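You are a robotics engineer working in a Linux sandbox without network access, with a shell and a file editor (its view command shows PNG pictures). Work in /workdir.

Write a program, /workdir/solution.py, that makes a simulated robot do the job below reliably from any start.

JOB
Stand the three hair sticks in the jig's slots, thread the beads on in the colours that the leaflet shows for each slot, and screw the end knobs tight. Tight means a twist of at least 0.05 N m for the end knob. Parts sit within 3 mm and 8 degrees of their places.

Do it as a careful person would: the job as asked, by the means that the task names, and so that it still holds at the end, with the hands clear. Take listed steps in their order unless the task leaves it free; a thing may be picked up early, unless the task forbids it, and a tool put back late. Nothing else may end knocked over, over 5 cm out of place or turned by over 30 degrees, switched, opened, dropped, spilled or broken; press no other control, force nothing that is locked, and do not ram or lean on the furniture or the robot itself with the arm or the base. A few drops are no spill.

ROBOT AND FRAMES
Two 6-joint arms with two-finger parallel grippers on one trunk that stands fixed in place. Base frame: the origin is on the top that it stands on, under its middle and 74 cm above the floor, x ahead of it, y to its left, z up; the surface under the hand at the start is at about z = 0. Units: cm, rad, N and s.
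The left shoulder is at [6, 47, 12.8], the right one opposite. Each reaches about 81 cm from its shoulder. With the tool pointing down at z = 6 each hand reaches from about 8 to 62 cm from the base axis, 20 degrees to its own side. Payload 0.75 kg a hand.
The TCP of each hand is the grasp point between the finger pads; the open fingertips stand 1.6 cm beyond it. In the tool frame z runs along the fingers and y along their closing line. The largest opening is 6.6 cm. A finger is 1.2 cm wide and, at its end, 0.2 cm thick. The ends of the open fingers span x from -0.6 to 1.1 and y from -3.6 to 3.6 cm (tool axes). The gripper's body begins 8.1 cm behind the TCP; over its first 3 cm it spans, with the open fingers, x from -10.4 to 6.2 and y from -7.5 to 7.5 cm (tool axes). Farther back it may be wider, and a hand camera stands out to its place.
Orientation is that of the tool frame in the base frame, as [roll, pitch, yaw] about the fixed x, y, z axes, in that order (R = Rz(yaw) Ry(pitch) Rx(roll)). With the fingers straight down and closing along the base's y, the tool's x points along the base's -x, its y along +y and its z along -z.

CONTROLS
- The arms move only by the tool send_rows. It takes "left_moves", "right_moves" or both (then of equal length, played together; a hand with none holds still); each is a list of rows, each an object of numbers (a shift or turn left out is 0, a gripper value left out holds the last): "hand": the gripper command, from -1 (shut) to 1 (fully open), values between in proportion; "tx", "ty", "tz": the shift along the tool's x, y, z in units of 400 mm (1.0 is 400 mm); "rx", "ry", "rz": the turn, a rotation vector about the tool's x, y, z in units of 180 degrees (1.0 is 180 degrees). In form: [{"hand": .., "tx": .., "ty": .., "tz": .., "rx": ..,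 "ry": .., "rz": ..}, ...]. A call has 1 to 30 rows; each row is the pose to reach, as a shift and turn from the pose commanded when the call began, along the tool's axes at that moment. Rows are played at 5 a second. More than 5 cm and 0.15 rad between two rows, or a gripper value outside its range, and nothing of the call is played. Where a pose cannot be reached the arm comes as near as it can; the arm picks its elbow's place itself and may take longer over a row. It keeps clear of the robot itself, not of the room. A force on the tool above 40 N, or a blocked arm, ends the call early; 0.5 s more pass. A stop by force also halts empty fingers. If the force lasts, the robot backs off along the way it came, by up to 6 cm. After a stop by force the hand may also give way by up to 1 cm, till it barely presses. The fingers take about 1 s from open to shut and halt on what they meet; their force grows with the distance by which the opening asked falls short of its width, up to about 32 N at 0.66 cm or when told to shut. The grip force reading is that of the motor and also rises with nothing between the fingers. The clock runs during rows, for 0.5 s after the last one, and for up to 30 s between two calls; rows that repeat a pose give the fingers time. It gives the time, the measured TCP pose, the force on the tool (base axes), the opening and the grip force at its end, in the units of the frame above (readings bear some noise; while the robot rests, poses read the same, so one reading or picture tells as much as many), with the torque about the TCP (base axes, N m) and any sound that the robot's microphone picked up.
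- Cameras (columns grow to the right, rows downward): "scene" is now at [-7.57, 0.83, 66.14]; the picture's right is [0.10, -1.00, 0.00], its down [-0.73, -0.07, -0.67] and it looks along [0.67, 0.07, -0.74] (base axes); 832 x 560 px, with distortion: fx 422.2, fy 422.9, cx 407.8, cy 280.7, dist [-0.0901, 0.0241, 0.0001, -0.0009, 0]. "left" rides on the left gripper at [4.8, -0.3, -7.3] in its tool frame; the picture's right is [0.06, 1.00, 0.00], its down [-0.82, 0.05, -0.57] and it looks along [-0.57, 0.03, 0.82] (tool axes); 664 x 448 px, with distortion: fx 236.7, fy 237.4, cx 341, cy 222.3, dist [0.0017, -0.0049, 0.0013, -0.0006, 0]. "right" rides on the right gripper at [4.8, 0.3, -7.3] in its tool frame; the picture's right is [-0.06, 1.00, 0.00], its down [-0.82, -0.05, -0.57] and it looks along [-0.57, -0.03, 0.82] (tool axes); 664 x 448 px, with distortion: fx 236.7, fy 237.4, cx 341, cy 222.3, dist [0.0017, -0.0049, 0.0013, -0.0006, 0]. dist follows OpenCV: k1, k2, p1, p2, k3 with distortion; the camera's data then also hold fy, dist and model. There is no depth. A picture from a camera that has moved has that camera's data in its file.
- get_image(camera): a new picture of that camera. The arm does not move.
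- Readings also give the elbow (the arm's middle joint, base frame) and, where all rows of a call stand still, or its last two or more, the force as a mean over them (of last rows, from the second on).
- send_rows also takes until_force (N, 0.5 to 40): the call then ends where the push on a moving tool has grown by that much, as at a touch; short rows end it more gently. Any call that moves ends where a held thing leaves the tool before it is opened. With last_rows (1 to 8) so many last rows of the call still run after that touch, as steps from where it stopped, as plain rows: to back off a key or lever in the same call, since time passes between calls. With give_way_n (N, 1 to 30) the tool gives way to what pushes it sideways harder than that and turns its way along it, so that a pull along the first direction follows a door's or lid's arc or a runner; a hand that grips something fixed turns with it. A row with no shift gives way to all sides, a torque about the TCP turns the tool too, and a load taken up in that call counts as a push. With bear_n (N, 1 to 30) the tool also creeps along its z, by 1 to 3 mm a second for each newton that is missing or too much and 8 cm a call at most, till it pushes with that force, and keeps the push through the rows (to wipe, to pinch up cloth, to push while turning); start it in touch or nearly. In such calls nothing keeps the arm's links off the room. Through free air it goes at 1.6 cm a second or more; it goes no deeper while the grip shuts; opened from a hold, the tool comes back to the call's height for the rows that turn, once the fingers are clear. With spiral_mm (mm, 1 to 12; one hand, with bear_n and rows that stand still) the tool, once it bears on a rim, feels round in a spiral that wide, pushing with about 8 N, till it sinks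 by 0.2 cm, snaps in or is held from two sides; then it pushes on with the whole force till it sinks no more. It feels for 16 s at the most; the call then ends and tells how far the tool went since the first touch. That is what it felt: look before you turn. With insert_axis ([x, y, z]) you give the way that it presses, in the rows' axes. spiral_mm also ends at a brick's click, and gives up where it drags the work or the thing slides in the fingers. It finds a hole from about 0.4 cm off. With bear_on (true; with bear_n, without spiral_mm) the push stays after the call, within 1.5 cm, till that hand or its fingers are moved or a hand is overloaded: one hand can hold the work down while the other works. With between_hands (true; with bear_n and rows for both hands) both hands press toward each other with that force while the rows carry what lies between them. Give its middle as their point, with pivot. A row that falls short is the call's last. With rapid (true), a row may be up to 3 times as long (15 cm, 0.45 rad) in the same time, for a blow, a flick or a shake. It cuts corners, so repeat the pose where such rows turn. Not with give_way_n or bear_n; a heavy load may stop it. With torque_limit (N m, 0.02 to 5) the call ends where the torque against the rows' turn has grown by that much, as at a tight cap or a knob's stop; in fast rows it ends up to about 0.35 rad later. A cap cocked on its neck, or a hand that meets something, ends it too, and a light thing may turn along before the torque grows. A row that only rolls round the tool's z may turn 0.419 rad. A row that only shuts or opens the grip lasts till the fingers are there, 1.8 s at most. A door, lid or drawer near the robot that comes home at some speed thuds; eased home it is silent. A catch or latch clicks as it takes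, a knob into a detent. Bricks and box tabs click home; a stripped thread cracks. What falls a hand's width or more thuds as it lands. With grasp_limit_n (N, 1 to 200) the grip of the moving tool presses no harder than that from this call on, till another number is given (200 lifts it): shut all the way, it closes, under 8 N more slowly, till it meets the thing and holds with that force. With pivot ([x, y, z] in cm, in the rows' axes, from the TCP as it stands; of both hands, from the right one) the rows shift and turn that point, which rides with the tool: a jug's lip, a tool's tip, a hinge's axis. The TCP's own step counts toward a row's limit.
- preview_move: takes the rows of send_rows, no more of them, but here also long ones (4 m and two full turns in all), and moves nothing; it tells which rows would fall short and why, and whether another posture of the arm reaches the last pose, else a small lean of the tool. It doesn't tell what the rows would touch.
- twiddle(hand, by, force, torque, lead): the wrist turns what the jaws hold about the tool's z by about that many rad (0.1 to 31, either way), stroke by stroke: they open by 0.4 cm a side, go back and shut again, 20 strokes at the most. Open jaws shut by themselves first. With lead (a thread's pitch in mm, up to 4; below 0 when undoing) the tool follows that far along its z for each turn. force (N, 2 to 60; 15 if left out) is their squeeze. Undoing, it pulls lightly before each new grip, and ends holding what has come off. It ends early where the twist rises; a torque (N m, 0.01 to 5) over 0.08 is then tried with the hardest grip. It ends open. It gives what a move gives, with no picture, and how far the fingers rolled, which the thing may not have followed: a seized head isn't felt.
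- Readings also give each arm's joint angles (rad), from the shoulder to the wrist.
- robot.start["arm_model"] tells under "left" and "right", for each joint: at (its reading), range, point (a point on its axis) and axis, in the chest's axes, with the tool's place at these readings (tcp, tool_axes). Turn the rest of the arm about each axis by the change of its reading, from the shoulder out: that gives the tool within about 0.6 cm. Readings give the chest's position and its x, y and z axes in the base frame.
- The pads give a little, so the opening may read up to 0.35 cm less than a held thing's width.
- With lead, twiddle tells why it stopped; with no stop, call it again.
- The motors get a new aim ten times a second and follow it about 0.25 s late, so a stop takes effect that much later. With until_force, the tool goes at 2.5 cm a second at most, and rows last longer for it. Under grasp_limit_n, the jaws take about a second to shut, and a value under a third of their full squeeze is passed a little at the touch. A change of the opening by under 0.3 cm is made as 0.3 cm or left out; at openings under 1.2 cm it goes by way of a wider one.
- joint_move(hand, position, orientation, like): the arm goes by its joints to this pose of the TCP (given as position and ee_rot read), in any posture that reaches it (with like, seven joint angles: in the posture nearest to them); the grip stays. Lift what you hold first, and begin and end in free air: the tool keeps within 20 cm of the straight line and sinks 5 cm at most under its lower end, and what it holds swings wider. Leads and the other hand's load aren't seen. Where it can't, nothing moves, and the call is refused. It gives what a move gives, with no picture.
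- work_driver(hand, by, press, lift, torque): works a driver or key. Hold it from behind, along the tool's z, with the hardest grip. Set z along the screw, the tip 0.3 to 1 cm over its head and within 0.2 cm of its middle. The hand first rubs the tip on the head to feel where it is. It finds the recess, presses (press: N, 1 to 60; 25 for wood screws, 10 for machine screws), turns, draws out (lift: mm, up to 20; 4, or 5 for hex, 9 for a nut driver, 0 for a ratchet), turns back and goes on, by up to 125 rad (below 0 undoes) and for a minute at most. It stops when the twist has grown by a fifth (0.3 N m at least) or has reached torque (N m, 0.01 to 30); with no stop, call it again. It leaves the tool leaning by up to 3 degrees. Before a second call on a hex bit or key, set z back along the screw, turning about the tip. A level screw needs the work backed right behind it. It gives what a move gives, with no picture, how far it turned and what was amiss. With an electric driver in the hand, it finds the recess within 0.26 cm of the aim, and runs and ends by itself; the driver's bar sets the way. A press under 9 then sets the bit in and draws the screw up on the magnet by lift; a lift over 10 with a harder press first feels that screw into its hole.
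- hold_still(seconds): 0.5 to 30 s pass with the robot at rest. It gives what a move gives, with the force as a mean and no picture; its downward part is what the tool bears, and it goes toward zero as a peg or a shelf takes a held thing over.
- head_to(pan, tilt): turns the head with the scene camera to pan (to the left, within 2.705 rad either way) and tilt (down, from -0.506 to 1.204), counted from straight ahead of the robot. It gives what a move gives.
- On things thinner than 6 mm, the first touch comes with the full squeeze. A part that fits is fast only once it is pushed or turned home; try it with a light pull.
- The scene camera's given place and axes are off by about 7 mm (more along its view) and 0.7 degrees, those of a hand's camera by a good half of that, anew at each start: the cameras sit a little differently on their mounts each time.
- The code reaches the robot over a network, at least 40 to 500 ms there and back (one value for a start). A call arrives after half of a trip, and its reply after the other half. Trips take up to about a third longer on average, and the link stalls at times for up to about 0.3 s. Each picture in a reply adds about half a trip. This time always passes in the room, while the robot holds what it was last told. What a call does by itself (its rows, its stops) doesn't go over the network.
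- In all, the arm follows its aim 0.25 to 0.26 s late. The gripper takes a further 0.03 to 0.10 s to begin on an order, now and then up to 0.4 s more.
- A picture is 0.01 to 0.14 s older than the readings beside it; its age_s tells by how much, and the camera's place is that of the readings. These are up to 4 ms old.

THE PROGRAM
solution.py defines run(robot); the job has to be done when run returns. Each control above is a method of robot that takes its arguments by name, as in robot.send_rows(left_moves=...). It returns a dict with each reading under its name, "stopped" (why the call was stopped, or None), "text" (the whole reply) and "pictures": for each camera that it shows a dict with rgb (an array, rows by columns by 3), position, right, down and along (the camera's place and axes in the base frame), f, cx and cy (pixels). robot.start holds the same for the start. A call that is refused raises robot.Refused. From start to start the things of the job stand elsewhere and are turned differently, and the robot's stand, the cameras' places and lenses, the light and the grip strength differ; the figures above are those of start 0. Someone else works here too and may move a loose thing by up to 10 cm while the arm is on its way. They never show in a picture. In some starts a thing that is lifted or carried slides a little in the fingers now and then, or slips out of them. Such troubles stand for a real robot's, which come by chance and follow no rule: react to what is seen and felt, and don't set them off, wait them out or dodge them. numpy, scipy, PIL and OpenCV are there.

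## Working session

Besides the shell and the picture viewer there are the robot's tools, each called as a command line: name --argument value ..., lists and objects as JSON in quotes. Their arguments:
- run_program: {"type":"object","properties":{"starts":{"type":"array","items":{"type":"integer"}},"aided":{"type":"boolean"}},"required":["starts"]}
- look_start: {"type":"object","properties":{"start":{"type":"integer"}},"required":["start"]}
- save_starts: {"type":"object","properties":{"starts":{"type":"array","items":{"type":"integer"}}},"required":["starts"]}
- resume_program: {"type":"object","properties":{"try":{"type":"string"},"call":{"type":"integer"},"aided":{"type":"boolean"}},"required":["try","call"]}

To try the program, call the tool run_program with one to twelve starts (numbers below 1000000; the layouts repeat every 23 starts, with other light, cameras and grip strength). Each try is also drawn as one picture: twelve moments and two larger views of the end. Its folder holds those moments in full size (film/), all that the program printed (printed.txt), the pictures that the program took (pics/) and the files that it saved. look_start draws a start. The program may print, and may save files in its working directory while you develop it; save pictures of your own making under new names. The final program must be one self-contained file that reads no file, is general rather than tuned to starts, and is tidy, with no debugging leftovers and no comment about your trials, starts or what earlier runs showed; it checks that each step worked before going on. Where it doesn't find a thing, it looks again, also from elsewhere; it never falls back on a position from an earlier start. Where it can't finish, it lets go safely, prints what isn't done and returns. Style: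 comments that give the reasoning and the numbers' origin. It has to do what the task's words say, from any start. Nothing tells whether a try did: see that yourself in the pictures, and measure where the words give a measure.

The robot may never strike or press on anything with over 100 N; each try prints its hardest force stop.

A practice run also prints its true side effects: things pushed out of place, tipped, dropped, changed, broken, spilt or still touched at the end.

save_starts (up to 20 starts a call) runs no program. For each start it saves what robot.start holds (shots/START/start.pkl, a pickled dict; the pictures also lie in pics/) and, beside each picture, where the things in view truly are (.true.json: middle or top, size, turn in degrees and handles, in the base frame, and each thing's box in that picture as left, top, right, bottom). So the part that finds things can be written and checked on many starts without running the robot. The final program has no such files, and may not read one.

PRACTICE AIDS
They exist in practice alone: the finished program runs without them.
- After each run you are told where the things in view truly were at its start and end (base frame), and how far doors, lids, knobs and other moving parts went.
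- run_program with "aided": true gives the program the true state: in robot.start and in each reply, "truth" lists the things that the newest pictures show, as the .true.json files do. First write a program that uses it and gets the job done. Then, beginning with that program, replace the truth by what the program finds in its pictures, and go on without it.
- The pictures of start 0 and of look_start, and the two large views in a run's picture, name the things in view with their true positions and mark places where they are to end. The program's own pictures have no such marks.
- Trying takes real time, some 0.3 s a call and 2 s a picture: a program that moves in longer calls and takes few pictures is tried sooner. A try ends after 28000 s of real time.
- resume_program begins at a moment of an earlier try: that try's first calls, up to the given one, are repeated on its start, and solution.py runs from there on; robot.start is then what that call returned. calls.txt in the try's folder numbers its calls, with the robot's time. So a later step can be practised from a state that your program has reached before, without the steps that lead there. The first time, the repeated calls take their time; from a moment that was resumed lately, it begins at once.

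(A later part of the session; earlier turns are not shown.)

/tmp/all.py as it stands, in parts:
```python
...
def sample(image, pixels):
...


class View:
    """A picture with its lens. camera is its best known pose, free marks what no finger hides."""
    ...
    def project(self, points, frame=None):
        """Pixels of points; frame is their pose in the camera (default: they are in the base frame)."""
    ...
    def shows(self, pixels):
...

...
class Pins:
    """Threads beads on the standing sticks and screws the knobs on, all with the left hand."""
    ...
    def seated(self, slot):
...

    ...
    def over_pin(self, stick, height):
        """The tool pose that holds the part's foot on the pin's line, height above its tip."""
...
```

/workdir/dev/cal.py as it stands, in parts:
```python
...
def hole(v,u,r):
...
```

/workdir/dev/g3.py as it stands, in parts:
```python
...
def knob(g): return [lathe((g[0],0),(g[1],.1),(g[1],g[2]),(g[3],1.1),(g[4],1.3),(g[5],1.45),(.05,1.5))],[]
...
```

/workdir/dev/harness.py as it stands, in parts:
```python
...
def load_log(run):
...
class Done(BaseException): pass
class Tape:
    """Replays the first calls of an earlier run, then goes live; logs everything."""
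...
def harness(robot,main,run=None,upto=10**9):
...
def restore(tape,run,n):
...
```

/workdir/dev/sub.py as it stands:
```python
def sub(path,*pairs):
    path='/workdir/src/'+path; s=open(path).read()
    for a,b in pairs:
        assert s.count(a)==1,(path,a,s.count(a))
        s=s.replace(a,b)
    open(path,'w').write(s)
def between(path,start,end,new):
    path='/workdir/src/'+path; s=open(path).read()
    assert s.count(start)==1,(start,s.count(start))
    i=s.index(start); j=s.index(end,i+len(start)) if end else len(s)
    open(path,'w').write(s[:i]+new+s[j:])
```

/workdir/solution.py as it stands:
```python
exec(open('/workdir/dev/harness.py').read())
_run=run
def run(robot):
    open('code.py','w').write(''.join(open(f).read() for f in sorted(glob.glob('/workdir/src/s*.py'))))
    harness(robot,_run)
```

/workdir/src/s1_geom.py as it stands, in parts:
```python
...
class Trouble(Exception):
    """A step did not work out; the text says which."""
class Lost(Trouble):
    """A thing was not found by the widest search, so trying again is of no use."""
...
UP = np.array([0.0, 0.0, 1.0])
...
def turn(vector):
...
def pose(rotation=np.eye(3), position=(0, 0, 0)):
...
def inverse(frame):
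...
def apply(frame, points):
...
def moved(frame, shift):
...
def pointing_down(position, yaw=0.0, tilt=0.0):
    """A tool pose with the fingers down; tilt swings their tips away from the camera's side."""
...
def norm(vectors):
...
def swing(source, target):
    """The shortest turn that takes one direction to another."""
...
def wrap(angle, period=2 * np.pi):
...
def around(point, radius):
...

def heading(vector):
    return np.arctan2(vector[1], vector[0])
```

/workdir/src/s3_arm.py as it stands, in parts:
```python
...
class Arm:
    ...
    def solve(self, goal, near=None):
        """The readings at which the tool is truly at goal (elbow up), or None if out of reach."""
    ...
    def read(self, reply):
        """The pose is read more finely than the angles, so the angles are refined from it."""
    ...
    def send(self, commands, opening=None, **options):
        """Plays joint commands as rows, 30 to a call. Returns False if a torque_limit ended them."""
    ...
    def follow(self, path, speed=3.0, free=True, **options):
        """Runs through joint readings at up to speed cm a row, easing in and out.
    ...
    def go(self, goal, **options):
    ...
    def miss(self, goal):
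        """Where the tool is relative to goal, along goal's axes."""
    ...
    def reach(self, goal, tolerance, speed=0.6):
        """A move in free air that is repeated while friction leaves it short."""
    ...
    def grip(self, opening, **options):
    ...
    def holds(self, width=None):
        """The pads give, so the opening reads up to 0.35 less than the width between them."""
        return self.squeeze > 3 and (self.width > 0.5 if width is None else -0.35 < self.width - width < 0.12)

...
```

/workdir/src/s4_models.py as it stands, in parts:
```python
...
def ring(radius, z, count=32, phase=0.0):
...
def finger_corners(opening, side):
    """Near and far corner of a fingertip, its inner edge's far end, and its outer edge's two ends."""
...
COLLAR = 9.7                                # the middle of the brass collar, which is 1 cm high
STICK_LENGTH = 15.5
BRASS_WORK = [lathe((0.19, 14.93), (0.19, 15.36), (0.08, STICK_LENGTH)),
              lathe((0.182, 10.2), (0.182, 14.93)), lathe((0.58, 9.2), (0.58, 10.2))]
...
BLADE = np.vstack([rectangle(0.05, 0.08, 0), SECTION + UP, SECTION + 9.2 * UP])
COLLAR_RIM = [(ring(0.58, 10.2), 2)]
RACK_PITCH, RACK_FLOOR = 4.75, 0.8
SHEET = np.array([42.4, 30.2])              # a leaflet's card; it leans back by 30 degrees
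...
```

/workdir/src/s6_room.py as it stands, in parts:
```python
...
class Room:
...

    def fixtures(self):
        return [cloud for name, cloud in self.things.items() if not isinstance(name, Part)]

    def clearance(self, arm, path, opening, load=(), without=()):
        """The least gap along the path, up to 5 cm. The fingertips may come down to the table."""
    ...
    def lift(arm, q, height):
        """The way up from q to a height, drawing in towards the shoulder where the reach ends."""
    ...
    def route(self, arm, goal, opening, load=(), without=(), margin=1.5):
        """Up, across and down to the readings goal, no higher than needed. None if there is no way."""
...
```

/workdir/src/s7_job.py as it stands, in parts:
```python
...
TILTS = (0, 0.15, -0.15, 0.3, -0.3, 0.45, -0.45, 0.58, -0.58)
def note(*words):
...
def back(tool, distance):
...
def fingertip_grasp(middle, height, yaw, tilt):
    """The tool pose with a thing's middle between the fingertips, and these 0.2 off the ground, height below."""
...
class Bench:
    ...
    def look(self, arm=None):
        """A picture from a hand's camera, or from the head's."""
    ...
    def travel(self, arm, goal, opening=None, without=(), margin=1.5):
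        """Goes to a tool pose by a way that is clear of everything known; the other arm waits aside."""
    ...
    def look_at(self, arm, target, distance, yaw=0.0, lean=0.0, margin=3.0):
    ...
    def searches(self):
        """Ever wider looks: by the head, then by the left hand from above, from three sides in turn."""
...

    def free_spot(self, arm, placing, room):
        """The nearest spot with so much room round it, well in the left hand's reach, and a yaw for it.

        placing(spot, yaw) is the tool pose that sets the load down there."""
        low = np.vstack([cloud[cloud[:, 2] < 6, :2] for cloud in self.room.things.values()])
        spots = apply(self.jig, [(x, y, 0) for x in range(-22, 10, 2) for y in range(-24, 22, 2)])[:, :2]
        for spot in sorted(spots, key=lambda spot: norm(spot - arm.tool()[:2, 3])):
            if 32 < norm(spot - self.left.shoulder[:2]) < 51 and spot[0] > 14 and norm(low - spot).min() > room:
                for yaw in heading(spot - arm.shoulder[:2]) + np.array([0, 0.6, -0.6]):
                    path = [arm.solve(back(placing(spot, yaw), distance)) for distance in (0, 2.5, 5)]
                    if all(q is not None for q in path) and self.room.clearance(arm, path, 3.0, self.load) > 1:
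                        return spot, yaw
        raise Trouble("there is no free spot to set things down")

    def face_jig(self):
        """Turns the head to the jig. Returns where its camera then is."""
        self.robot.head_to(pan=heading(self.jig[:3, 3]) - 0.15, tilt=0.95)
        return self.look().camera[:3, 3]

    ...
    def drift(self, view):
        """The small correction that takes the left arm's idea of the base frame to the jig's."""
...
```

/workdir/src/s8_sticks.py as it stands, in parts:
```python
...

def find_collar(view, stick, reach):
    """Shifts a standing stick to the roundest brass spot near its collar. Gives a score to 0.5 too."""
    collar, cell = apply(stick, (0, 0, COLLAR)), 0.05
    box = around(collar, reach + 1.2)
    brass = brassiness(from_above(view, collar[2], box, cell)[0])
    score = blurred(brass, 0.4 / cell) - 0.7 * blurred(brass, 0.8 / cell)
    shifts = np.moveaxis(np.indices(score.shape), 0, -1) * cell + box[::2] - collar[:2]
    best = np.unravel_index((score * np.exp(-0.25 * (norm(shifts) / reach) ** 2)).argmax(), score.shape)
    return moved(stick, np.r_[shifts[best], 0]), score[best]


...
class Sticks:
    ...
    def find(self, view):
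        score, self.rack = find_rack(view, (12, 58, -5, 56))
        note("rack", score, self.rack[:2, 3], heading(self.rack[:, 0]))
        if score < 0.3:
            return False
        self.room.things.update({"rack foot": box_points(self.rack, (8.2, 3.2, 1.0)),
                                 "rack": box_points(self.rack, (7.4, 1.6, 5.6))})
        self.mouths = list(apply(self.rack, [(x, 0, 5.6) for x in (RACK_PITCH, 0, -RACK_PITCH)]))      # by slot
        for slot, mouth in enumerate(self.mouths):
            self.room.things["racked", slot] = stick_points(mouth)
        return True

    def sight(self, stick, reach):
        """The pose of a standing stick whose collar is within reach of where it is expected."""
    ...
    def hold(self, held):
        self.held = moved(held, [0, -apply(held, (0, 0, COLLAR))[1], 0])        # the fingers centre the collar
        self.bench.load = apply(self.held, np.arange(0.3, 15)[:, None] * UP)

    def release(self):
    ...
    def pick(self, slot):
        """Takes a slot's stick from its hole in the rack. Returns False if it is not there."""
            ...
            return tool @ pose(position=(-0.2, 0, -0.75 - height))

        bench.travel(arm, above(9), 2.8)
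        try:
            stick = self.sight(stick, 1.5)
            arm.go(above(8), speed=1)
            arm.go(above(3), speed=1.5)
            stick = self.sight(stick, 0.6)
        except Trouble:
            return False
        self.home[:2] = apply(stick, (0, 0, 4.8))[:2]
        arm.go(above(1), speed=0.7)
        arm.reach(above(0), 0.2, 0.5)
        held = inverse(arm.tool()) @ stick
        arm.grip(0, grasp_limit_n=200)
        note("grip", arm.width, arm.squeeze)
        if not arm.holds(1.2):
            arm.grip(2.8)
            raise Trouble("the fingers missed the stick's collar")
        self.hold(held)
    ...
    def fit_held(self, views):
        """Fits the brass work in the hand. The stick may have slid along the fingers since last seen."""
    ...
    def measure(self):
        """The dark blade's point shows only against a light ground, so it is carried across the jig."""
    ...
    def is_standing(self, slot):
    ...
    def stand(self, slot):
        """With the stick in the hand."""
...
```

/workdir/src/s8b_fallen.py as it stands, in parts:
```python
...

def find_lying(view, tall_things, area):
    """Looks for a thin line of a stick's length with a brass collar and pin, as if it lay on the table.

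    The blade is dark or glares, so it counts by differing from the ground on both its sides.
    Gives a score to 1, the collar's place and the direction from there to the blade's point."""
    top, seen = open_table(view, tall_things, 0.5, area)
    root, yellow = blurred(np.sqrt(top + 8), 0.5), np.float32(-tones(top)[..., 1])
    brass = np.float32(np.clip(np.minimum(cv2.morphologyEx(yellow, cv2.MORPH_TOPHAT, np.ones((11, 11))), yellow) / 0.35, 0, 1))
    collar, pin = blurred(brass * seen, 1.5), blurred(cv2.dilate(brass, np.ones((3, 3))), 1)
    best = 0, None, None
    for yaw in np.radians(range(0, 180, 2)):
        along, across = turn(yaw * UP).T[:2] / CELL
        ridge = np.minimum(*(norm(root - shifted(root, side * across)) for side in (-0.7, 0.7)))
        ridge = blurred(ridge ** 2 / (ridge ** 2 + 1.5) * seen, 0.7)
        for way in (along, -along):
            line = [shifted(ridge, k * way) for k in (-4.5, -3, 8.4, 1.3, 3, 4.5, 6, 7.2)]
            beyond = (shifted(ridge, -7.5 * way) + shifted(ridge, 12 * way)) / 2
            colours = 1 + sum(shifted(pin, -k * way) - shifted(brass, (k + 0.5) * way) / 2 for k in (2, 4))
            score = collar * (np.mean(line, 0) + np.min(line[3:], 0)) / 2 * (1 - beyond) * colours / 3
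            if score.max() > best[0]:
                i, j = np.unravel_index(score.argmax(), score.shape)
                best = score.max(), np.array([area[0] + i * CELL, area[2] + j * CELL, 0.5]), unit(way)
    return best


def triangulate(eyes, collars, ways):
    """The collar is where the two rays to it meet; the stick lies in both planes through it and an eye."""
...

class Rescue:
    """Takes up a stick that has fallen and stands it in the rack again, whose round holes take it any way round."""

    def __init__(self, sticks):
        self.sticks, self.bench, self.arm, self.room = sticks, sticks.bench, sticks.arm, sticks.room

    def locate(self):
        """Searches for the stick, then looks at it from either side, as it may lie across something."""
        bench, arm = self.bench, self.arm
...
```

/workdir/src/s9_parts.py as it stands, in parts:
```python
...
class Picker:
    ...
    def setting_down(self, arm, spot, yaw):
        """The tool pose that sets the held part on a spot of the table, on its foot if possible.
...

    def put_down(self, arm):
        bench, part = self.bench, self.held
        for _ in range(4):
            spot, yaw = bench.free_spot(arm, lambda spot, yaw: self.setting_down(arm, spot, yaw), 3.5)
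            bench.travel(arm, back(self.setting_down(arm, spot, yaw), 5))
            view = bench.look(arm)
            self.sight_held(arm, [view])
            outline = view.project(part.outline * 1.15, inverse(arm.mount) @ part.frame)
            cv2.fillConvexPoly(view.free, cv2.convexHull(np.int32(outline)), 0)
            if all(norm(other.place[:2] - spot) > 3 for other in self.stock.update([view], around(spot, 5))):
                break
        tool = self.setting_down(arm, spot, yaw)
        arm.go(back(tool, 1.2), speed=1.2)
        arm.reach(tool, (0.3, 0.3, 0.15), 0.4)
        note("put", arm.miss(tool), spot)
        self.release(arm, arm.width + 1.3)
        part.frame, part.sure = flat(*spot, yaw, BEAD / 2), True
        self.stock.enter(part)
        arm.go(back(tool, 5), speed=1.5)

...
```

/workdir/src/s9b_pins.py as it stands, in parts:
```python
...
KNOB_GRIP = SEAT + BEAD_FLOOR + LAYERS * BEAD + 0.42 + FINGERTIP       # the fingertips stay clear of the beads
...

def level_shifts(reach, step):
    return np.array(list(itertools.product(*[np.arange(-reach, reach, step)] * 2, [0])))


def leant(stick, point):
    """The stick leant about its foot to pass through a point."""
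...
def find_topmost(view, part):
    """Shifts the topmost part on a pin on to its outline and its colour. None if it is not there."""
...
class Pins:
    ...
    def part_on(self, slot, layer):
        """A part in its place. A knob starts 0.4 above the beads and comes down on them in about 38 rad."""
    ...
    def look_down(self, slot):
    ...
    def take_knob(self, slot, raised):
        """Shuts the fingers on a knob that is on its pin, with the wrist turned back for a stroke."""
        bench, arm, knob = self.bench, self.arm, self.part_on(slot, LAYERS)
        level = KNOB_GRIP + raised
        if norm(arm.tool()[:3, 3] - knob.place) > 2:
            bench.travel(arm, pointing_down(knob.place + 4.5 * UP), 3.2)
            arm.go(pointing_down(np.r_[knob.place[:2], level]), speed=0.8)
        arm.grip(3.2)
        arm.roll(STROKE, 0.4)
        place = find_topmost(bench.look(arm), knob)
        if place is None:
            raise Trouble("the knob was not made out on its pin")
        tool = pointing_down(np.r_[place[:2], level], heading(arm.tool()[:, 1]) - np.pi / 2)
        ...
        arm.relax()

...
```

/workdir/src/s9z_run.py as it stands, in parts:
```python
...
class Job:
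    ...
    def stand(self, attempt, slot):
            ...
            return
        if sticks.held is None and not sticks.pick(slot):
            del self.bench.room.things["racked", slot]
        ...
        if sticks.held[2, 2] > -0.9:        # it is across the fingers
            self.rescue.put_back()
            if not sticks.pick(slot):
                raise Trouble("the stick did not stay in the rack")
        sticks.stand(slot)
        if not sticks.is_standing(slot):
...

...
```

```bash
cd /workdir; cat > /tmp/e.py <<'E'
exec(open('dev/sub.py').read())
between('s8b_fallen.py','class Rescue:',None,'''def find_hole(view, mouth):
    """The rack's hole, a dark disc 1 cm wide, within 1 cm of where it is expected."""
    spots = mouth + level_shifts(1, 0.04)
    inner, outer = (np.log(sample(view.image, view.project(spots[:, None] + ring(radius, 0, 12)))[..., 0] + 10)
                    for radius in (0.35, 0.68))
    score = np.clip(outer - inner, 0, 0.6).mean(1)
    note("hole", score.max(), spots[score.argmax()] - mouth)
    return spots[score.argmax()] if score.max() > 0.35 else mouth       # a finger's edge scores 0.25 at most


class Rescue:
    """Takes up a stick that has fallen and stands it in the rack again, whose round holes take it any way round."""

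    def __init__(self, sticks):
        self.sticks, self.bench, self.arm, self.room = sticks, sticks.bench, sticks.arm, sticks.room

    def locate(self):
        """Searches for the stick, then looks at it from either side, as it may lie across something."""
        bench, arm = self.bench, self.arm
        self.room.things.pop("fallen", None)
        tall = self.room.fixtures("plate", "block", "rack foot", "rack")
        for view in filter(None, bench.searches()):
            score, collar, way = find_lying(view, tall, WORK_AREA)
            note("lying", score, collar, way)
            sightings = []
            for side in (-4, 4, 0) if score > 0.38 else ():
                outward = heading(collar - arm.shoulder)
                view = bench.look_at(arm, collar + 2 * way + side * np.cross(UP, way), 26,
                                     outward + wrap(heading(way) + np.pi / 2 - outward, np.pi) + np.pi * (side == 0))
                score, *found = find_lying(view, tall, around(collar, 17)) if view else (0,)
                note("  near", score, *found)
                if score > 0.35 and found[1] @ way > 0.7 and norm(found[0] - collar) < 8:
                    sightings.append((view.camera[:3, 3], *found))
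                if len(sightings) == 2:
                    stick = triangulate(*map(np.array, zip(*sightings)))
                    self.room.things["fallen"] = stick_line(stick)
                    return stick
        raise Lost("the fallen stick was not found")

    @staticmethod
    def grasp(stick, along, flip, tilt):
        return fingertip_grasp(apply(stick, (0, 0, along)), 0.58, heading(stick[:, 2]) + flip, tilt)

    def gap(self, tools, without=()):
        path = [self.arm.solve(tool) for tool in tools]
        return -1 if any(q is None for q in path) else self.room.clearance(self.arm, path, 2.6, (), without)

    def turn_over(self, held):
        """The hole's frame, turned to where the slanting hand has the most room; None if there is none.

        Only with the collar between the fingers and the pin on its side does the camera show the hole."""
        def room_at(frame):
            high, low = (moved(frame, height * UP) @ inverse(held) for height in (6, -3))
            return self.gap([high, low, back(low, 5)])

        if held[0, 2] < -0.2 or norm(apply(held, (0, 0, COLLAR))[:2]) > 1.2:
            return None
        frame = max((pose(turn(yaw * UP), self.sticks.home) for yaw in np.radians(range(0, 360, 15))), key=room_at)
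        return frame if room_at(frame) > 1 else None

    def plan(self, stick, final):
        """A grasp that is clear. A final one slants towards the point far enough to stand the stick up."""
        if final:
            ways = [(COLLAR, np.pi, tilt) for tilt in (0.58, 0.45, 0.3)]
        else:
            ways = itertools.product((COLLAR, 11.8, 13.5, 7.5, 6), (0, np.pi), TILTS)
        for way in ways:
            tool = self.grasp(stick, *way)
            if self.gap([back(tool, distance) for distance in (0, 3, 6)], ["fallen"]) > 0.25:
                if not final or self.turn_over(inverse(tool) @ stick) is not None:
                    return way
        return None

    def take(self, stick):
        bench, arm, sticks = self.bench, self.arm, self.sticks
        way = self.plan(stick, True) or self.plan(stick, False)
        if way is None:
            raise Trouble("the fallen stick is out of reach")
        bench.travel(arm, back(self.grasp(stick, *way), 6), 2.6)
        arm.go(back(self.grasp(stick, *way), 3), speed=1.2)
        stick = sticks.sight(stick, 0.8)
        tool = self.grasp(stick, *way)
        arm.reach(back(tool, 1.1), 0.2)
        arm.reach(tool, (0.2, 0.2, 0.13), 0.4)
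        held = inverse(arm.tool()) @ stick
        arm.grip(0, grasp_limit_n=200)
        note("fallen grip", way, arm.width, arm.squeeze)
        if not arm.holds():
            arm.grip(2.6)
            raise Trouble("the fingers missed the fallen stick")
        del self.room.things["fallen"]
        sticks.hold(held)
        arm.follow(self.room.lift(arm, arm.q, 22), speed=2, free=False)

    def lay_down(self):
        """Lays the stick on free ground, turned so that a final grasp fits."""
        bench, arm, held = self.bench, self.arm, self.sticks.held
        tilt = np.clip(np.arctan(-held[2, 2] / held[0, 2]), min(TILTS), max(TILTS))
        for spot, yaw in itertools.product(bench.free_spots(arm, 2.5), np.radians(range(0, 360, 30))):
            tool = pointing_down(np.r_[spot, 0], yaw, tilt)
            lowest = min(apply(tool @ held, np.vstack([BLADE, *BRASS_WORK]))[:, 2].min(),
                         apply(tool, finger_corners(0, 1)[:2])[:, 2].min())
            tool = moved(tool, (0.1 - lowest) * UP)
            if (self.room.floor_gap(stick_line(tool @ held)) > 1.8 and self.gap([tool, back(tool, 5)]) > 0.5
                    and self.plan(tool @ held, True)):
                bench.travel(arm, moved(tool, 5 * UP))
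                arm.go(moved(tool, 1.2 * UP), speed=1.2)
                arm.reach(tool, 0.2, 0.4)
                self.sticks.release()
                self.room.things["fallen"] = stick_line(tool @ held)
                arm.go(back(tool, 5), speed=1.5)
                return
        raise Trouble("there is no room to lay the stick down")

    def put_back(self, frame):
        """Turns the hand till the stick hangs upright, and lowers the point into the hole that the camera shows.

        The hole takes the point from 0.4 cm off. A miss turns the stick in the fingers, so it is sighted anew."""
        bench, arm, sticks = self.bench, self.arm, self.sticks

        def at(height):
            return moved(frame, height * UP) @ inverse(sticks.held)

        for aside in np.vstack([np.zeros(3), ring(0.4, 0, 6)]):
            bench.travel(arm, at(6))
            view = bench.look(arm)
            sticks.hold(sticks.fit_held([view]))
            frame[:3, 3] = find_hole(view, sticks.home) + aside
            arm.go(at(1.8), speed=1)
            arm.reach(at(0.7), 0.15)
            for height in (-0.5, -1, -1.6, -2.3, -3):
                arm.go(at(height), speed=0.5, free=False)
                note("  hole", aside[:2], height, arm.tool()[:3, 3] - at(height)[:3, 3])
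                if arm.tool()[2, 3] - at(height)[2, 3] > 0.3 - 0.07 * height:
                    break
            else:
                point = (inverse(frame) @ arm.tool() @ sticks.fit_held([bench.look(arm)]))[:3, 3]
                note("  point", point)
                if norm(point[:2]) < 0.7 and point[2] < -2:
                    sticks.release()
                    arm.go(back(arm.tool(), 5), speed=1.5)
                    return
            arm.go(moved(arm.tool(), (at(3)[2, 3] - arm.tool()[2, 3]) * UP), speed=1, free=False)
        raise Trouble("the stick did not go into the rack")

    def to_rack(self):
        """From the table or from the hand. An awkward grasp only serves to lay the stick down better."""
        for _ in range(3):
            if self.sticks.held is None:
                self.take(self.locate())
            frame = self.turn_over(self.sticks.held)
            if frame is not None:
                return self.put_back(frame)
            self.lay_down()
        raise Trouble("the fallen stick could not be taken well")
''')
sub('s8b_fallen.py',('def find_lying(','''def stick_line(stick):
    return apply(stick, np.linspace(0, STICK_LENGTH, 21)[:, None] * UP)


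def find_lying('''))
# stick_line and level_shifts belong with the earlier helpers
s=open('src/s8b_fallen.py').read(); i=s.index('def stick_line'); j=s.index('def find_lying'); f=s[i:j]; open('src/s8b_fallen.py','w').write(s[:i]+s[j:])
sub('s8_sticks.py',('def find_collar(',f+'def find_collar('),
("(7.4, 1.6, 5.6)","(7.4, 1.4, RACK_TOP)"),("(x, 0, 5.6)","(x, 0, RACK_TOP)"),("(0, 0, 4.8))[:2]","(0, 0, RACK_TOP - RACK_FLOOR))[:2]"),
('''        self.held = moved(held, [0, -apply(held, (0, 0, COLLAR))[1], 0])        # the fingers centre the collar
        self.bench.load = apply(self.held, np.arange(0.3, 15)[:, None] * UP)
''','''        self.held = moved(held, [0, -apply(held, (0, 0, COLLAR))[1], 0])        # the fingers centre it
        self.bench.load = stick_line(self.held)
'''))
sub('s9b_pins.py',('''def level_shifts(reach, step):
    return np.array(list(itertools.product(*[np.arange(-reach, reach, step)] * 2, [0])))


''',''))
sub('s1_geom.py',('def heading(','''def level_shifts(reach, step):
    return np.array(list(itertools.product(*[np.arange(-reach, reach, step)] * 2, [0])))


def heading('''))
sub('s4_models.py',("RACK_PITCH, RACK_FLOOR = 4.75, 0.8","RACK_PITCH, RACK_FLOOR, RACK_TOP = 4.75, 0.8, 4.85"))
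sub('s3_arm.py',("self.width > 0.5 if width","self.width > 0.2 if width"))
sub('s6_room.py',('''    def fixtures(self):
        return [cloud for name, cloud in self.things.items() if not isinstance(name, Part)]
''','''    def fixtures(self, *without):
        return [cloud for name, cloud in self.things.items() if not isinstance(name, Part) and name not in without]

    def floor_gap(self, points):
        """How far the points are, seen from above, from anything that stands on the table."""
        feet = np.vstack([self.robot, *self.things.values()])
        return norm(feet[feet[:, 2] < 6, None, :2] - np.reshape(points, (-1, 3))[:, :2]).min()
'''))
between('s7_job.py','    def free_spot(','    def face_jig','''    def free_spots(self, arm, room):
        """Spots on the table with so much room round them and well in the left hand's reach, the nearest first."""
        spots = apply(self.jig, [(x, y, 0) for x in range(-22, 10, 2) for y in range(-24, 22, 2)])
        for spot in sorted(spots, key=lambda spot: norm(spot - arm.tool()[:3, 3])):
            if 32 < norm((spot - self.left.shoulder)[:2]) < 51 and spot[0] > 14 and self.room.floor_gap(spot) > room:
                yield spot[:2]

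''')
sub('s9_parts.py',('''            spot, yaw = bench.free_spot(arm, lambda spot, yaw: self.setting_down(arm, spot, yaw), 3.5)
''','''            spot, yaw = self.free_place(arm)
'''),('''    def put_down(self, arm):
''','''    def free_place(self, arm):
        for spot in self.bench.free_spots(arm, 3.5):
            for yaw in heading(spot - arm.shoulder[:2]) + np.array([0, 0.6, -0.6]):
                path = [arm.solve(back(self.setting_down(arm, spot, yaw), distance)) for distance in (0, 2.5, 5)]
                if all(q is not None for q in path) and self.room.clearance(arm, path, 3.0, self.bench.load) > 1:
                    return spot, yaw
        raise Trouble("there is no free spot to set the part down")

    def put_down(self, arm):
'''))
between('s9z_run.py','        if sticks.held is None and not sticks.pick(slot):','        sticks.stand(slot)','''        if sticks.held is not None and sticks.held[2, 2] < -0.9:
            sticks.measure()
        if not (sticks.pick(slot) if sticks.held is None else sticks.held[2, 2] < -0.9):
            self.rescue.to_rack()
            if not sticks.pick(slot):
                raise Trouble("the stick did not stay in the rack")
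''')
sub('s9z_run.py',("            self.rescue.put_back()","            self.rescue.to_rack()"))
sub('s8_sticks.py',('''        except Trouble:
            return False
''','''        except Trouble:
            del self.room.things["racked", slot]
            return False
'''))
between('s9b_pins.py','        bench, arm, knob = self.bench, self.arm, self.part_on(slot, LAYERS)\n        for _ in range(4):',None,'''        bench, arm, knob, extra = self.bench, self.arm, self.part_on(slot, LAYERS), np.zeros(3)
        for attempt in range(5):
            view = self.look_down(slot)
            place = find_topmost(view, knob)
            if place is None:
                raise Trouble("the knob is not on its pin")
            lean = (apply(bench.drift(view), place) - knob.place) * [1, 1, 0]
            note("lean", slot, lean, place - knob.place)
            if norm(lean) < 0.15 + 0.025 * attempt:
                return
            if attempt:                     # what is left after a push is the hand's own error
                extra = np.clip(extra + 0.7 * lean, -0.25, 0.25)
            tool = pointing_down(np.r_[place[:2], KNOB_GRIP], heading(bench.jig[:, 0]))
            arm.go(back(tool, 1), speed=1)
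            arm.reach(tool, 0.1, 0.4)
            arm.grip(0, grasp_limit_n=8)
            # The fingers centre the knob between them, but along their faces it stays as it was taken.
            upright = moved(tool, -lean - extra) @ pose(position=(arm.miss(tool)[0], 0, 0))
            arm.reach(upright, (0.04, 0.04, 0.2), 0.3)
            note("upright", arm.miss(upright), arm.width)
            arm.grip(3.0)
        print(f"The stick in slot {slot + 1} may still lean in its slot.")
''')
E
python3 /tmp/e.py; sed -n '/def stand(self, attempt/,/def supply/p' src/s9z_run.py; cat > dev/f12.py <<'E'
exec(open('/workdir/dev/harness.py').read())
import glob
QUIET=None
for run,k,call in (('026_start7',1,81),('026_start5',2,174),('026_start4',1,99)):
    cps=sorted(int(f.split('cp')[-1][:-4]) for f in glob.glob(f'runs/{run}/cp*.pkl'))
    job=restore(Tape(None,run),run,cps[k]); b=job.bench; L=load_log(run)[1]; b.left.read(L[call-2][2]); r=L[call-1]
    v=View(dict(r[2]['pictures']['left'],rgb=cv2.imdecode(r[3]['left'],1))); v.image*=b.gains['left']; v.camera=b.left.tool()@b.left.mount
    m=job.sticks.mouths[3-k].copy(); m[2]=RACK_TOP; find_hole(v,m)
for run,k,collar,way in (('026_start5',3,(13.1,32.2,.58),(.87,-.5,0)),('026_start7',2,(19.3,29.3,.58),(1,-.03,0)),('026_start6',1,(21.7,45.3,.58),(-.79,-.62,0))):
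    cps=sorted(int(f.split('cp')[-1][:-4]) for f in glob.glob(f'runs/{run}/cp*.pkl'))
    job=restore(Tape(None,run),run,cps[k]); r=job.rescue; slot=3-k; job.sticks.home=job.sticks.mouths[slot]; del r.room.things['racked',slot]
    stick=pose(swing(UP,-np.array(way)),collar)@pose(position=(0,0,-COLLAR)); t=time.time()
    w=r.plan(stick,True) or r.plan(stick,False); print(run,w,time.time()-t)
    job.sticks.hold(inverse(r.grasp(stick,*w))@stick); t=time.time()
    def tr(arm,goal,*a): print(' lay',goal[:3,3],time.time()-t); raise Done()
    job.bench.travel=tr
    try: r.lay_down()
    except (Done,Trouble) as e: print(e)
E
python3 dev/f12.py
```

```text
    def stand(self, attempt, slot):
        """A stick that has left the fingers is in its slot, or back in its hole, or has fallen."""
        sticks = self.sticks
        if sticks.held is None and attempt and sticks.is_standing(slot):
            return
        if sticks.held is not None and sticks.held[2, 2] < -0.9:
            sticks.measure()
        if not (sticks.pick(slot) if sticks.held is None else sticks.held[2, 2] < -0.9):
            self.rescue.to_rack()
            if not sticks.pick(slot):
                raise Trouble("the stick did not stay in the rack")
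        sticks.stand(slot)
        if not sticks.is_standing(slot):
            raise Trouble("the stick does not stand in its slot")

    def supply(self, attempt, kind):
0| hole 0.60 [0.4  0.24 0.  ]
0| hole 0.59 [-0.12  0.04  0.  ]
0| hole 0.60 [-0.04 -0.36  0.  ]
026_start5 (9.7, 0, 0.3) 0.02986311912536621
 lay [20.72 17.26  7.03] 0.5001034736633301

026_start7 (11.8, 0, 0) 0.1047523021697998
 lay [28.26  7.76  6.9 ] 0.6785881519317627

026_start6 (13.5, 0, -0.58) 0.29297304153442383
 lay [41.06 15.52  6.68] 0.2237110137939453
```

```bash
cd /workdir; cat > /tmp/e.py <<'E'
exec(open('dev/sub.py').read())
sub('s8b_fallen.py',("for radius in (0.35, 0.68))","for radius in (0.4, 0.62))"),("np.clip(outer - inner, 0, 0.6).mean(1)","np.tanh(np.maximum(outer - inner, 0) / 0.6).mean(1)"),
("score.max() > 0.35 else mouth       # a finger's edge scores 0.25 at most","score.max() > 0.5 else mouth        # a straight edge scores under a half"))
E
python3 /tmp/e.py; python3 dev/f12.py | head -3; cp dev/y2.py solution.py
```

```text
0| hole 0.94 [0.56 0.28 0.  ]
0| hole 0.80 [0.   0.08 0.  ]
0| hole 0.92 [ 0.12 -0.32  0.  ]
```

run_program --starts '[5,6,7,0]' --aided true

```text
start 5: the program ran to its end; ended at 632 s after 421 calls; force stops 0; side effects: none; picture: runs/028_start5/film.png
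truly, at the start (base frame, cm): hair stick middle [34.8, 40.7, 8.6], turned -60.0 degrees; green bead middle [22.9, 7.9, 0.6], turned 128.0 degrees; white bead middle [22.6, 12.7, 0.6], turned -113.0 degrees; pink bead middle [36.6, -3.3, 0.6], turned 58.0 degrees; white bead middle [49.6, 43.1, 0.6], turned 142.0 degrees; hair stick middle [39.3, 41.4, 8.6], turned -125.0 degrees; blue bead middle [43.3, 5.0, 0.6], turned -159.0 degrees; yellow bead middle [19.6, -1.4, 0.6], turned -127.0 degrees; blue bead middle [17.6, 23.4, 0.6], turned 137.0 degrees; white bead middle [28.2, 0.8, 0.6], turned -29.0 degrees; hair stick middle [44.2, 42.0, 8.6], turned -15.0 degrees; pink bead middle [43.0, 20.8, 0.6], turned -98.0 degrees; green bead middle [16.6, 9.7, 0.6], turned 22.0 degrees; yellow bead middle [24.7, 37.1, 0.6], turned -142.0 degrees; pink bead middle [22.1, 29.9, 0.6], turned 122.0 degrees; end knob middle [44.3, 10.4, 0.7], turned 139.0 degrees
truly, at the end (base frame, cm): hair stick middle [33.0, 11.2, 9.0], turned 88.0 degrees; green bead middle [22.9, 7.9, 0.6], turned 128.0 degrees; white bead middle [22.6, 12.7, 0.6], turned -113.0 degrees; pink bead middle [36.6, -3.3, 0.6], turned 58.0 degrees; white bead middle [49.6, 43.1, 0.6], turned 142.0 degrees; hair stick middle [33.0, 17.0, 9.0], turned 88.0 degrees; blue bead middle [43.3, 5.0, 0.6], turned -159.0 degrees; yellow bead middle [19.6, -1.4, 0.6], turned -127.0 degrees; blue bead middle [17.6, 23.4, 0.6], turned 137.0 degrees; white bead middle [28.2, 0.8, 0.6], turned -29.0 degrees; hair stick middle [33.0, 22.8, 9.0], turned 88.0 degrees; pink bead middle [42.2, 21.5, 0.6], turned -104.0 degrees; green bead middle [16.6, 9.7, 0.6], turned 22.0 degrees; yellow bead middle [24.7, 37.1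, 0.6], turned -142.0 degrees; pink bead middle [16.7, 42.2, 0.6], turned -99.0 degrees; end knob middle [44.3, 10.4, 0.7], turned 139.0 degrees
While trying to stand a stick in slot 3: practice drop.
While trying to stand a stick in slot 3: stopped in row 6 (left hand): the held thing left the tool.
While trying to stand a stick in slot 2: practice drop.
While trying to stand a stick in slot 1: practice drop.
The job is done.
calls 421 cpu 46

start 6: the program ran to its end; ended at 759 s after 410 calls; force stops 0; side effects: none; picture: runs/028_start6/film.png
truly, at the start (base frame, cm): hair stick middle [20.5, 38.4, 8.6], turned -50.0 degrees; green bead middle [43.8, 7.8, 0.6], turned -106.0 degrees; white bead middle [14.0, 29.3, 0.6], turned 111.0 degrees; pink bead middle [23.6, 0.2, 0.6], turned 147.0 degrees; white bead middle [36.2, 40.3, 0.6], turned -144.0 degrees; hair stick middle [24.8, 39.9, 8.6], turned -115.0 degrees; blue bead middle [44.6, 26.8, 0.6], turned -149.0 degrees; yellow bead middle [27.7, -3.6, 0.6], turned -66.0 degrees; blue bead middle [18.0, 16.6, 0.6], turned 43.0 degrees; white bead middle [34.2, 3.8, 0.6], turned 161.0 degrees; hair stick middle [29.6, 41.3, 8.6], turned -5.0 degrees; pink bead middle [24.1, 24.8, 0.6], turned 94.0 degrees; green bead middle [44.4, 19.0, 0.6], turned -133.0 degrees; yellow bead middle [25.8, 5.3, 0.6], turned -11.0 degrees; pink bead middle [20.7, 28.6, 0.6], turned 174.0 degrees; end knob middle [39.5, 2.0, 0.7], turned -74.0 degrees
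truly, at the end (base frame, cm): hair stick middle [33.0, 11.2, 9.0], turned -92.0 degrees; green bead middle [43.8, 7.8, 0.6], turned -106.0 degrees; white bead middle [14.0, 29.3, 0.6], turned 111.0 degrees; pink bead middle [23.6, 0.2, 0.6], turned 147.0 degrees; white bead middle [36.2, 40.3, 0.6], turned -144.0 degrees; hair stick middle [33.0, 17.0, 9.0], turned 91.0 degrees; blue bead middle [44.6, 26.8, 0.6], turned -149.0 degrees; yellow bead middle [27.7, -3.6, 0.6], turned -66.0 degrees; blue bead middle [18.0, 16.6, 0.6], turned 43.0 degrees; white bead middle [34.2, 3.8, 0.6], turned 161.0 degrees; hair stick middle [33.1, 22.8, 9.0], turned 91.0 degrees; pink bead middle [24.1, 24.8, 0.6], turned 94.0 degrees; green bead middle [44.4, 19.0, 0.6], turned -133.0 degrees; yellow bead middle [25.8, 5.3, 0.6], turned -11.0 degrees; pink bead middle [20.7, 28.6, 0.6], turned 174.0 degrees; end knob middle [39.5, 2.0, 0.7], turned -74.0 degrees
While trying to stand a stick in slot 3: practice drop.
While trying to stand a stick in slot 3: stopped in row 8 (left hand): the held thing left the tool.
While trying to stand a stick in slot 2: practice drop.
While trying to stand a stick in slot 1: practice drop.
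The job is done.
calls 410 cpu 40

start 7: the program ran to its end; ended at 585 s after 359 calls; force stops 0; side effects: none; picture: runs/028_start7/film.png
truly, at the start (base frame, cm): hair stick middle [30.0, 47.0, 8.6], turned -73.0 degrees; green bead middle [40.9, 22.6, 0.6], turned 91.0 degrees; white bead middle [22.0, 38.8, 0.6], turned 55.0 degrees; pink bead middle [23.8, 8.6, 0.6], turned -112.0 degrees; white bead middle [22.4, 15.7, 0.6], turned -63.0 degrees; hair stick middle [34.6, 46.7, 8.6], turned -138.0 degrees; blue bead middle [21.3, 21.8, 0.6], turned 173.0 degrees; yellow bead middle [14.0, 5.8, 0.6], turned 133.0 degrees; blue bead middle [40.9, 9.9, 0.6], turned 145.0 degrees; white bead middle [43.3, 3.8, 0.6], turned -92.0 degrees; hair stick middle [39.4, 46.1, 8.6], turned -28.0 degrees; pink bead middle [47.4, 47.9, 0.6], turned 123.0 degrees; green bead middle [20.1, 31.7, 0.6], turned -44.0 degrees; yellow bead middle [44.7, 10.6, 0.6], turned 103.0 degrees; pink bead middle [12.4, 11.2, 0.6], turned -15.0 degrees; end knob middle [45.7, 15.0, 0.7], turned -102.0 degrees
truly, at the end (base frame, cm): hair stick middle [33.0, 16.2, 9.0], turned 88.0 degrees; green bead middle [40.9, 22.6, 0.6], turned 91.0 degrees; white bead middle [22.0, 38.8, 0.6], turned 55.0 degrees; pink bead middle [23.8, 8.6, 0.6], turned -112.0 degrees; white bead middle [22.4, 15.7, 0.6], turned -63.0 degrees; hair stick middle [33.1, 22.0, 9.0], turned -91.0 degrees; blue bead middle [21.3, 21.8, 0.6], turned 173.0 degrees; yellow bead middle [14.0, 5.8, 0.6], turned 133.0 degrees; blue bead middle [40.9, 9.9, 0.6], turned 145.0 degrees; white bead middle [43.3, 3.8, 0.6], turned -92.0 degrees; hair stick middle [33.0, 27.9, 9.0],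 turned 89.0 degrees; pink bead middle [47.4, 47.9, 0.6], turned 123.0 degrees; green bead middle [20.1, 31.7, 0.6], turned -44.0 degrees; yellow bead middle [44.7, 10.6, 0.6], turned 103.0 degrees; pink bead middle [12.4, 11.2, 0.6], turned -15.0 degrees; end knob middle [45.7, 15.0, 0.7], turned -102.0 degrees
While trying to stand a stick in slot 3: practice drop.
While trying to stand a stick in slot 2: practice drop.
While trying to stand a stick in slot 1: practice drop.
The job is done.
calls 359 cpu 29

start 0: the program ran to its end; ended at 751 s after 387 calls; force stops 0; side effects: hs stick1 is still touched; picture: runs/028_start0/film.png
truly, at the start (base frame, cm): hair stick middle [29.3, 40.2, 8.6], turned -66.0 degrees; green bead middle [36.2, 2.2, 0.6], turned 155.0 degrees; white bead middle [45.8, 31.3, 0.6], turned -161.0 degrees; pink bead middle [44.6, -0.5, 0.6], turned -46.0 degrees; white bead middle [45.9, 35.8, 0.6], turned 124.0 degrees; hair stick middle [33.8, 40.5, 8.6], turned -131.0 degrees; blue bead middle [25.3, 8.1, 0.6], turned -64.0 degrees; yellow bead middle [39.9, -8.3, 0.6], turned -71.0 degrees; blue bead middle [32.2, 32.1, 0.6], turned 19.0 degrees; white bead middle [48.4, -10.3, 0.6], turned -110.0 degrees; hair stick middle [38.8, 40.6, 8.6], turned -21.0 degrees; pink bead middle [44.8, 40.0, 0.6], turned 142.0 degrees; green bead middle [40.5, 14.0, 0.6], turned -53.0 degrees; yellow bead middle [41.8, 9.2, 0.6], turned 57.0 degrees; pink bead middle [28.4, -2.7, 0.6], turned -164.0 degrees; end knob middle [31.8, -1.7, 0.7], turned -160.0 degrees
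truly, at the end (base frame, cm): hair stick middle [33.0, 11.2, 9.0], turned 88.0 degrees; green bead middle [36.2, 2.2, 0.6], turned 155.0 degrees; white bead middle [45.8, 31.3, 0.6], turned -161.0 degrees; pink bead middle [44.6, -0.5, 0.6], turned -46.0 degrees; white bead middle [45.9, 35.8, 0.6], turned 124.0 degrees; hair stick middle [34.1, 40.3, 18.0], turned -68.0 degrees; blue bead middle [25.3, 8.1, 0.6], turned -64.0 degrees; yellow bead middle [39.9, -8.3, 0.6], turned -71.0 degrees; blue bead middle [32.2, 32.1, 0.6], turned 19.0 degrees; white bead middle [48.4, -10.3, 0.6], turned -110.0 degrees; hair stick middle [38.8, 40.6, 8.6], turned -21.0 degrees; pink bead middle [44.8, 40.0, 0.6], turned 142.0 degrees; green bead middle [40.5, 14.0, 0.6], turned -53.0 degrees; yellow bead middle [41.8, 9.2, 0.6], turned 57.0 degrees; pink bead middle [28.4, -2.7, 0.6], turned -164.0 degrees; end knob middle [31.8, -1.7, 0.7], turned -160.0 degrees
While trying to stand a stick in slot 3: practice drop.
While trying to stand a stick in slot 2: practice drop.
While trying to stand a stick in slot 2: the fingers missed the fallen stick.
While trying to stand a stick in slot 2: no clear way for the left hand to [33.1 17.1 20.2].
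While trying to stand a stick in slot 2: the stick was not made out in the hand.
While trying to stand a stick in slot 2: the stick was not made out in the hand.
While trying to stand a stick in slot 2: the stick was not made out in the hand.
While trying to stand a stick in slot 2: the stick was not made out in the hand.
Gave up: the stick was not made out in the hand.
Not done: stand a stick in slot 2; stand a stick in slot 1
calls 387 cpu 129
```

```bash
cd /workdir; for s in 5 6; do echo "# $s"; grep -B7 -m1 "STOPPED" runs/028_start$s/notes.txt | cut -c1-110; done; echo; grep -E "hole 0|fallen grip" runs/028_start[567]/notes.txt | cut -c14-75 | tr '\n' ';'; echo; sed -n '/== stand a stick in slot 2/,$p' runs/028_start0/notes.txt | grep -v -E "lying|near|  hole" | cut -c1-125 | head -40; python3 - <<'E'
exec(open('/workdir/dev/harness.py').read())
L=load_log('028_start5')[1]; last=None
for i,(n,k,r,j) in enumerate(L):
    t=[t['centre'] for t in r.get('truth',[]) if 'pink' in t['name'] and t['centre'][0]<30 and t['centre'][1]>20]
    if t and t!=last: print(i+1,n,t,r.get('left_position')); last=t
E
```

```text
# 5
41| standing 0.01 0.02
43| stick 0.10 9 0.07 [36.81 41.65 10.5 ] [-0.01  0.03  1.  ]
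46| lying 0.71 [ 8.6 17.8  0.5] [ 0.07 -1.   -0.  ]
48|   near 0.53 [ 8.2 17.4  0.5] [ 0.07 -1.   -0.  ]
50|   near 0.53 [ 8.2 17.6  0.5] [ 0.07 -1.   -0.  ]
53| stick 0.79 172 0.48 [ 8.17 17.48  0.72] [-0.1   0.99  0.04]
56| fallen grip [9.70 3.14 0.30] 1.16 33.10
57| STOPPED send_rows stopped in row 6 (left hand): the held thing left the tool; the commanded pose is now th
# 6
41| standing 0.02 0.10
43| stick 0.12 10 0.14 [22.89 40.01 10.5 ] [ 0.   -0.01  1.  ]
46| lying 0.60 [-0.2 25.6  0.5] [ 0.21 -0.98 -0.  ]
48|   near 0.56 [-0.8 25.4  0.5] [ 0.21 -0.98 -0.  ]
50|   near 0.74 [-0.8 25.4  0.5] [ 0.24 -0.97 -0.  ]
53| stick 0.77 153 0.51 [-0.77 25.49  0.76] [-0.23  0.97  0.03]
56| fallen grip [9.70 3.14 0.45] 1.18 19.20
58| STOPPED send_rows stopped in row 8 (left hand): the held thing left the tool; the commanded pose is now th

t5/notes.txt:56| fallen grip [9.70 3.14 0.30] 1.16 33.10;t5/notes.txt:76| fallen grip [9.70 3.14 0.30] 1.16 33.10;t5/notes.txt:79| hole 0.90 [0.04 0.04 0.  ];t5/notes.txt:190| fallen grip [11.80 0 0] 0.23 33.20;t5/notes.txt:210| fallen grip [9.70 3.14 0.58] 1.16 33.20;t5/notes.txt:214| hole 0.82 [ 0.08 -0.16  0.  ];t5/notes.txt:318| fallen grip [9.70 0 0.30] 1.16 33.10;t5/notes.txt:338| fallen grip [9.70 3.14 0.30] 1.16 33.60;t5/notes.txt:342| hole 0.96 [ 0.   -0.04  0.  ];t6/notes.txt:56| fallen grip [9.70 3.14 0.45] 1.18 19.20;t6/notes.txt:77| fallen grip [9.70 3.14 0] 1.18 19.70;t6/notes.txt:96| fallen grip [9.70 3.14 0.58] 1.18 20.00;t6/notes.txt:99| hole 0.87 [-0.08  0.12  0.  ];t6/notes.txt:203| fallen grip [9.70 3.14 0.58] 1.20 19.90;t6/notes.txt:206| hole 0.91 [-0.04 -0.16  0.  ];t6/notes.txt:310| fallen grip [6 3.14 0] 0.79 19.80;t6/notes.txt:330| fallen grip [9.70 3.14 0.58] 1.18 20.00;t6/notes.txt:333| hole 0.96 [ 0.04 -0.16  0.  ];t7/notes.txt:56|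 fallen grip [9.70 3.14 0.30] 1.15 27.10;t7/notes.txt:60| hole 0.96 [0.2 0.2 0. ];t7/notes.txt:164| fallen grip [9.70 3.14 0.58] 1.18 27.60;t7/notes.txt:167| hole 0.92 [ 0.12 -0.04  0.  ];t7/notes.txt:278| fallen grip [9.70 3.14 -0.30] 1.15 27.50;t7/notes.txt:281| hole 0.98 [-0.04 -0.08  0.  ];
141| == stand a stick in slot 2 207.60 141
143| stick 0.59 52 0.44 [34.62 40.77 10.51] [-0.03  0.02  1.  ]
146| stick 0.63 105 0.50 [34.57 40.73 10.51] [-0.03  0.03  1.  ]
149| grip 1.18 31.50
152| TROUBLE practice drop
155| standing 0.02 0.04
157| stick 0.16 15 0.07 [37.04 40.77 10.49] [-0.    0.05  1.  ]
267| stick 0.72 128 0.43 [32.61 21.24  5.26] [ 0.8  -0.05  0.6 ]
270| fallen grip [11.80 0 0] 0.00 31.30
271| TROUBLE the fingers missed the fallen stick
272| TROUBLE no clear way for the left hand to [33.1 17.1 20.2]
275| standing 0.02 0.05
277| stick 0.11 10 0.08 [36.99 40.53 10.49] [-0.02  0.03  1.  ]
340| stick 0.54 54 0.48 [33.08 21.26  6.95] [ 0.77 -0.06  0.63]
343| fallen grip [9.70 3.14 0.58] 0.22 32.70
346| held [0.15 0.15 0.36 0.17] [0.14 0.03 2.05] [-2.71  0.07 11.32]
346| TROUBLE the stick was not made out in the hand
358| held [0.10 0.18 0.26 0.21] [0.1  0.01 2.06] [-2.8   0.03 11.31]
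358| TROUBLE the stick was not made out in the hand
371| held [0.13 0.20 0.28 0.22] [ 0.11 -0.07  2.06] [-2.77 -0.2  11.32]
371| TROUBLE the stick was not made out in the hand
384| held [0.13 0.21 0.27 0.22] [ 0.11 -0.07  2.07] [-2.76 -0.19 11.33]
384| TROUBLE the stick was not made out in the hand
387| held [0.15 0.14 0.35 0.18] [0.15 0.05 2.05] [-2.7   0.14 11.32]
1 joint_move [[22.1, 29.9, 0.6]] [26.81, 32.23, 34.88]
300 send_rows [[16.7, 42.2, 0.6]] [21.89, 29.39, 21.09]
```

```bash
cd /workdir; cat > /tmp/e.py <<'E'
exec(open('dev/sub.py').read())
sub('s8b_fallen.py',('''        return fingertip_grasp(apply(stick, (0, 0, along)), 0.58, heading(stick[:, 2]) + flip, tilt)
''','''        """The height of a stick that leans on something is known to 0.8 only, so the fingers go that much deeper."""
        middle = apply(stick, (0, 0, along))
        return fingertip_grasp(middle, np.clip(middle[2], 0.7, 1.5), heading(stick[:, 2]) + flip, tilt)
'''),('''            arm.grip(2.6)
            raise Trouble("the fingers missed the fallen stick")''','''            arm.grip(2.6)
            arm.go(back(tool, 6), speed=1.5)
            raise Trouble("the fingers missed the fallen stick")'''),
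('''        tilt = np.clip(np.arctan(-held[2, 2] / held[0, 2]), min(TILTS), max(TILTS))
''','''        tilt = np.clip(wrap(np.arctan2(-held[2, 2], held[0, 2]), np.pi), min(TILTS), max(TILTS))
'''))
between('s8b_fallen.py','    def to_rack(self):',None,'''    def to_rack(self):
        """From the table or from the hand. An awkward grasp only serves to lay the stick down better."""
        for _ in range(3):
            if self.sticks.held is None:
                self.take(self.locate())
            frame = self.turn_over(self.sticks.held)
            try:
                if frame is not None and self.arm.holds(1.2):
                    return self.put_back(frame)
            except Trouble:
                if not self.arm.holds():
                    raise
            self.lay_down()
        raise Trouble("the fallen stick could not be taken well")
''')
between('s9z_run.py','        """A stick that has left the fingers','        sticks.stand(slot)','''        """A stick that has left the fingers is in its slot, or back in its hole, or has fallen.

        One that has failed twice in the same grasp goes back to the rack, to be taken afresh."""
        sticks = self.sticks
        if sticks.held is None and attempt and sticks.is_standing(slot):
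            return
        ready = sticks.pick(slot) if sticks.held is None else sticks.held[2, 2] < -0.9 and attempt % 2
        if not ready:
            self.rescue.to_rack()
            if not sticks.pick(slot):
                raise Trouble("the stick did not stay in the rack")
        elif attempt:
            sticks.measure()                # it may have slid in the fingers
''')
E
python3 /tmp/e.py; cat > dev/y4.py <<'E'
# practice only: lets go of each bead and knob once, somewhere on its way to the pin, to exercise the recovery
exec(open('/workdir/dev/harness.py').read())
_run=run; SEEN=set(); _aim=Pins.aim
def aim(s,slot,layer):
    if (slot,layer) not in SEEN:
        SEEN.add((slot,layer)); b,a=s.bench,s.arm; g=np.random.default_rng(int(abs(b.jig[0,3])*1e5)+slot+3*layer); stick=s.seated(slot)
        p1=moved(s.over_pin(stick,4),b.jig[:3,:3]@(-8.5,np.copysign(2.9,-SLOTS[slot]),0))
        if g.random()<.3: b.travel(a,p1); p1=s.over_pin(stick,4.5)
        path=b.room.route(a,a.solve(p1),a.width,b.load); L=np.cumsum([0]+[norm(a.tool(p)[:3,3]-a.tool(q)[:3,3]) for p,q in zip(path,path[1:])])
        k=max(2,int(np.searchsorted(L,g.uniform(.05,1)*L[-1])))
        if k>5: a.follow(path[:k-3]); a.follow(path[k-3:k+1],opening=a.width+.7,free=False)
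        else: a.follow(path[:k]); a.grip(a.width+.7)
        a.send([a.command]*10); note('DROP',s.picker.held.kind,a.tool()[:3,3])
        raise Trouble("practice drop")
    return _aim(s,slot,layer)
Pins.aim=aim
def run(robot):
    open('code.py','w').write(''.join(open(f).read() for f in sorted(glob.glob('/workdir/src/s*.py'))))
    harness(robot,_run)
E
cp dev/y4.py solution.py
```

```text
(no output)
```

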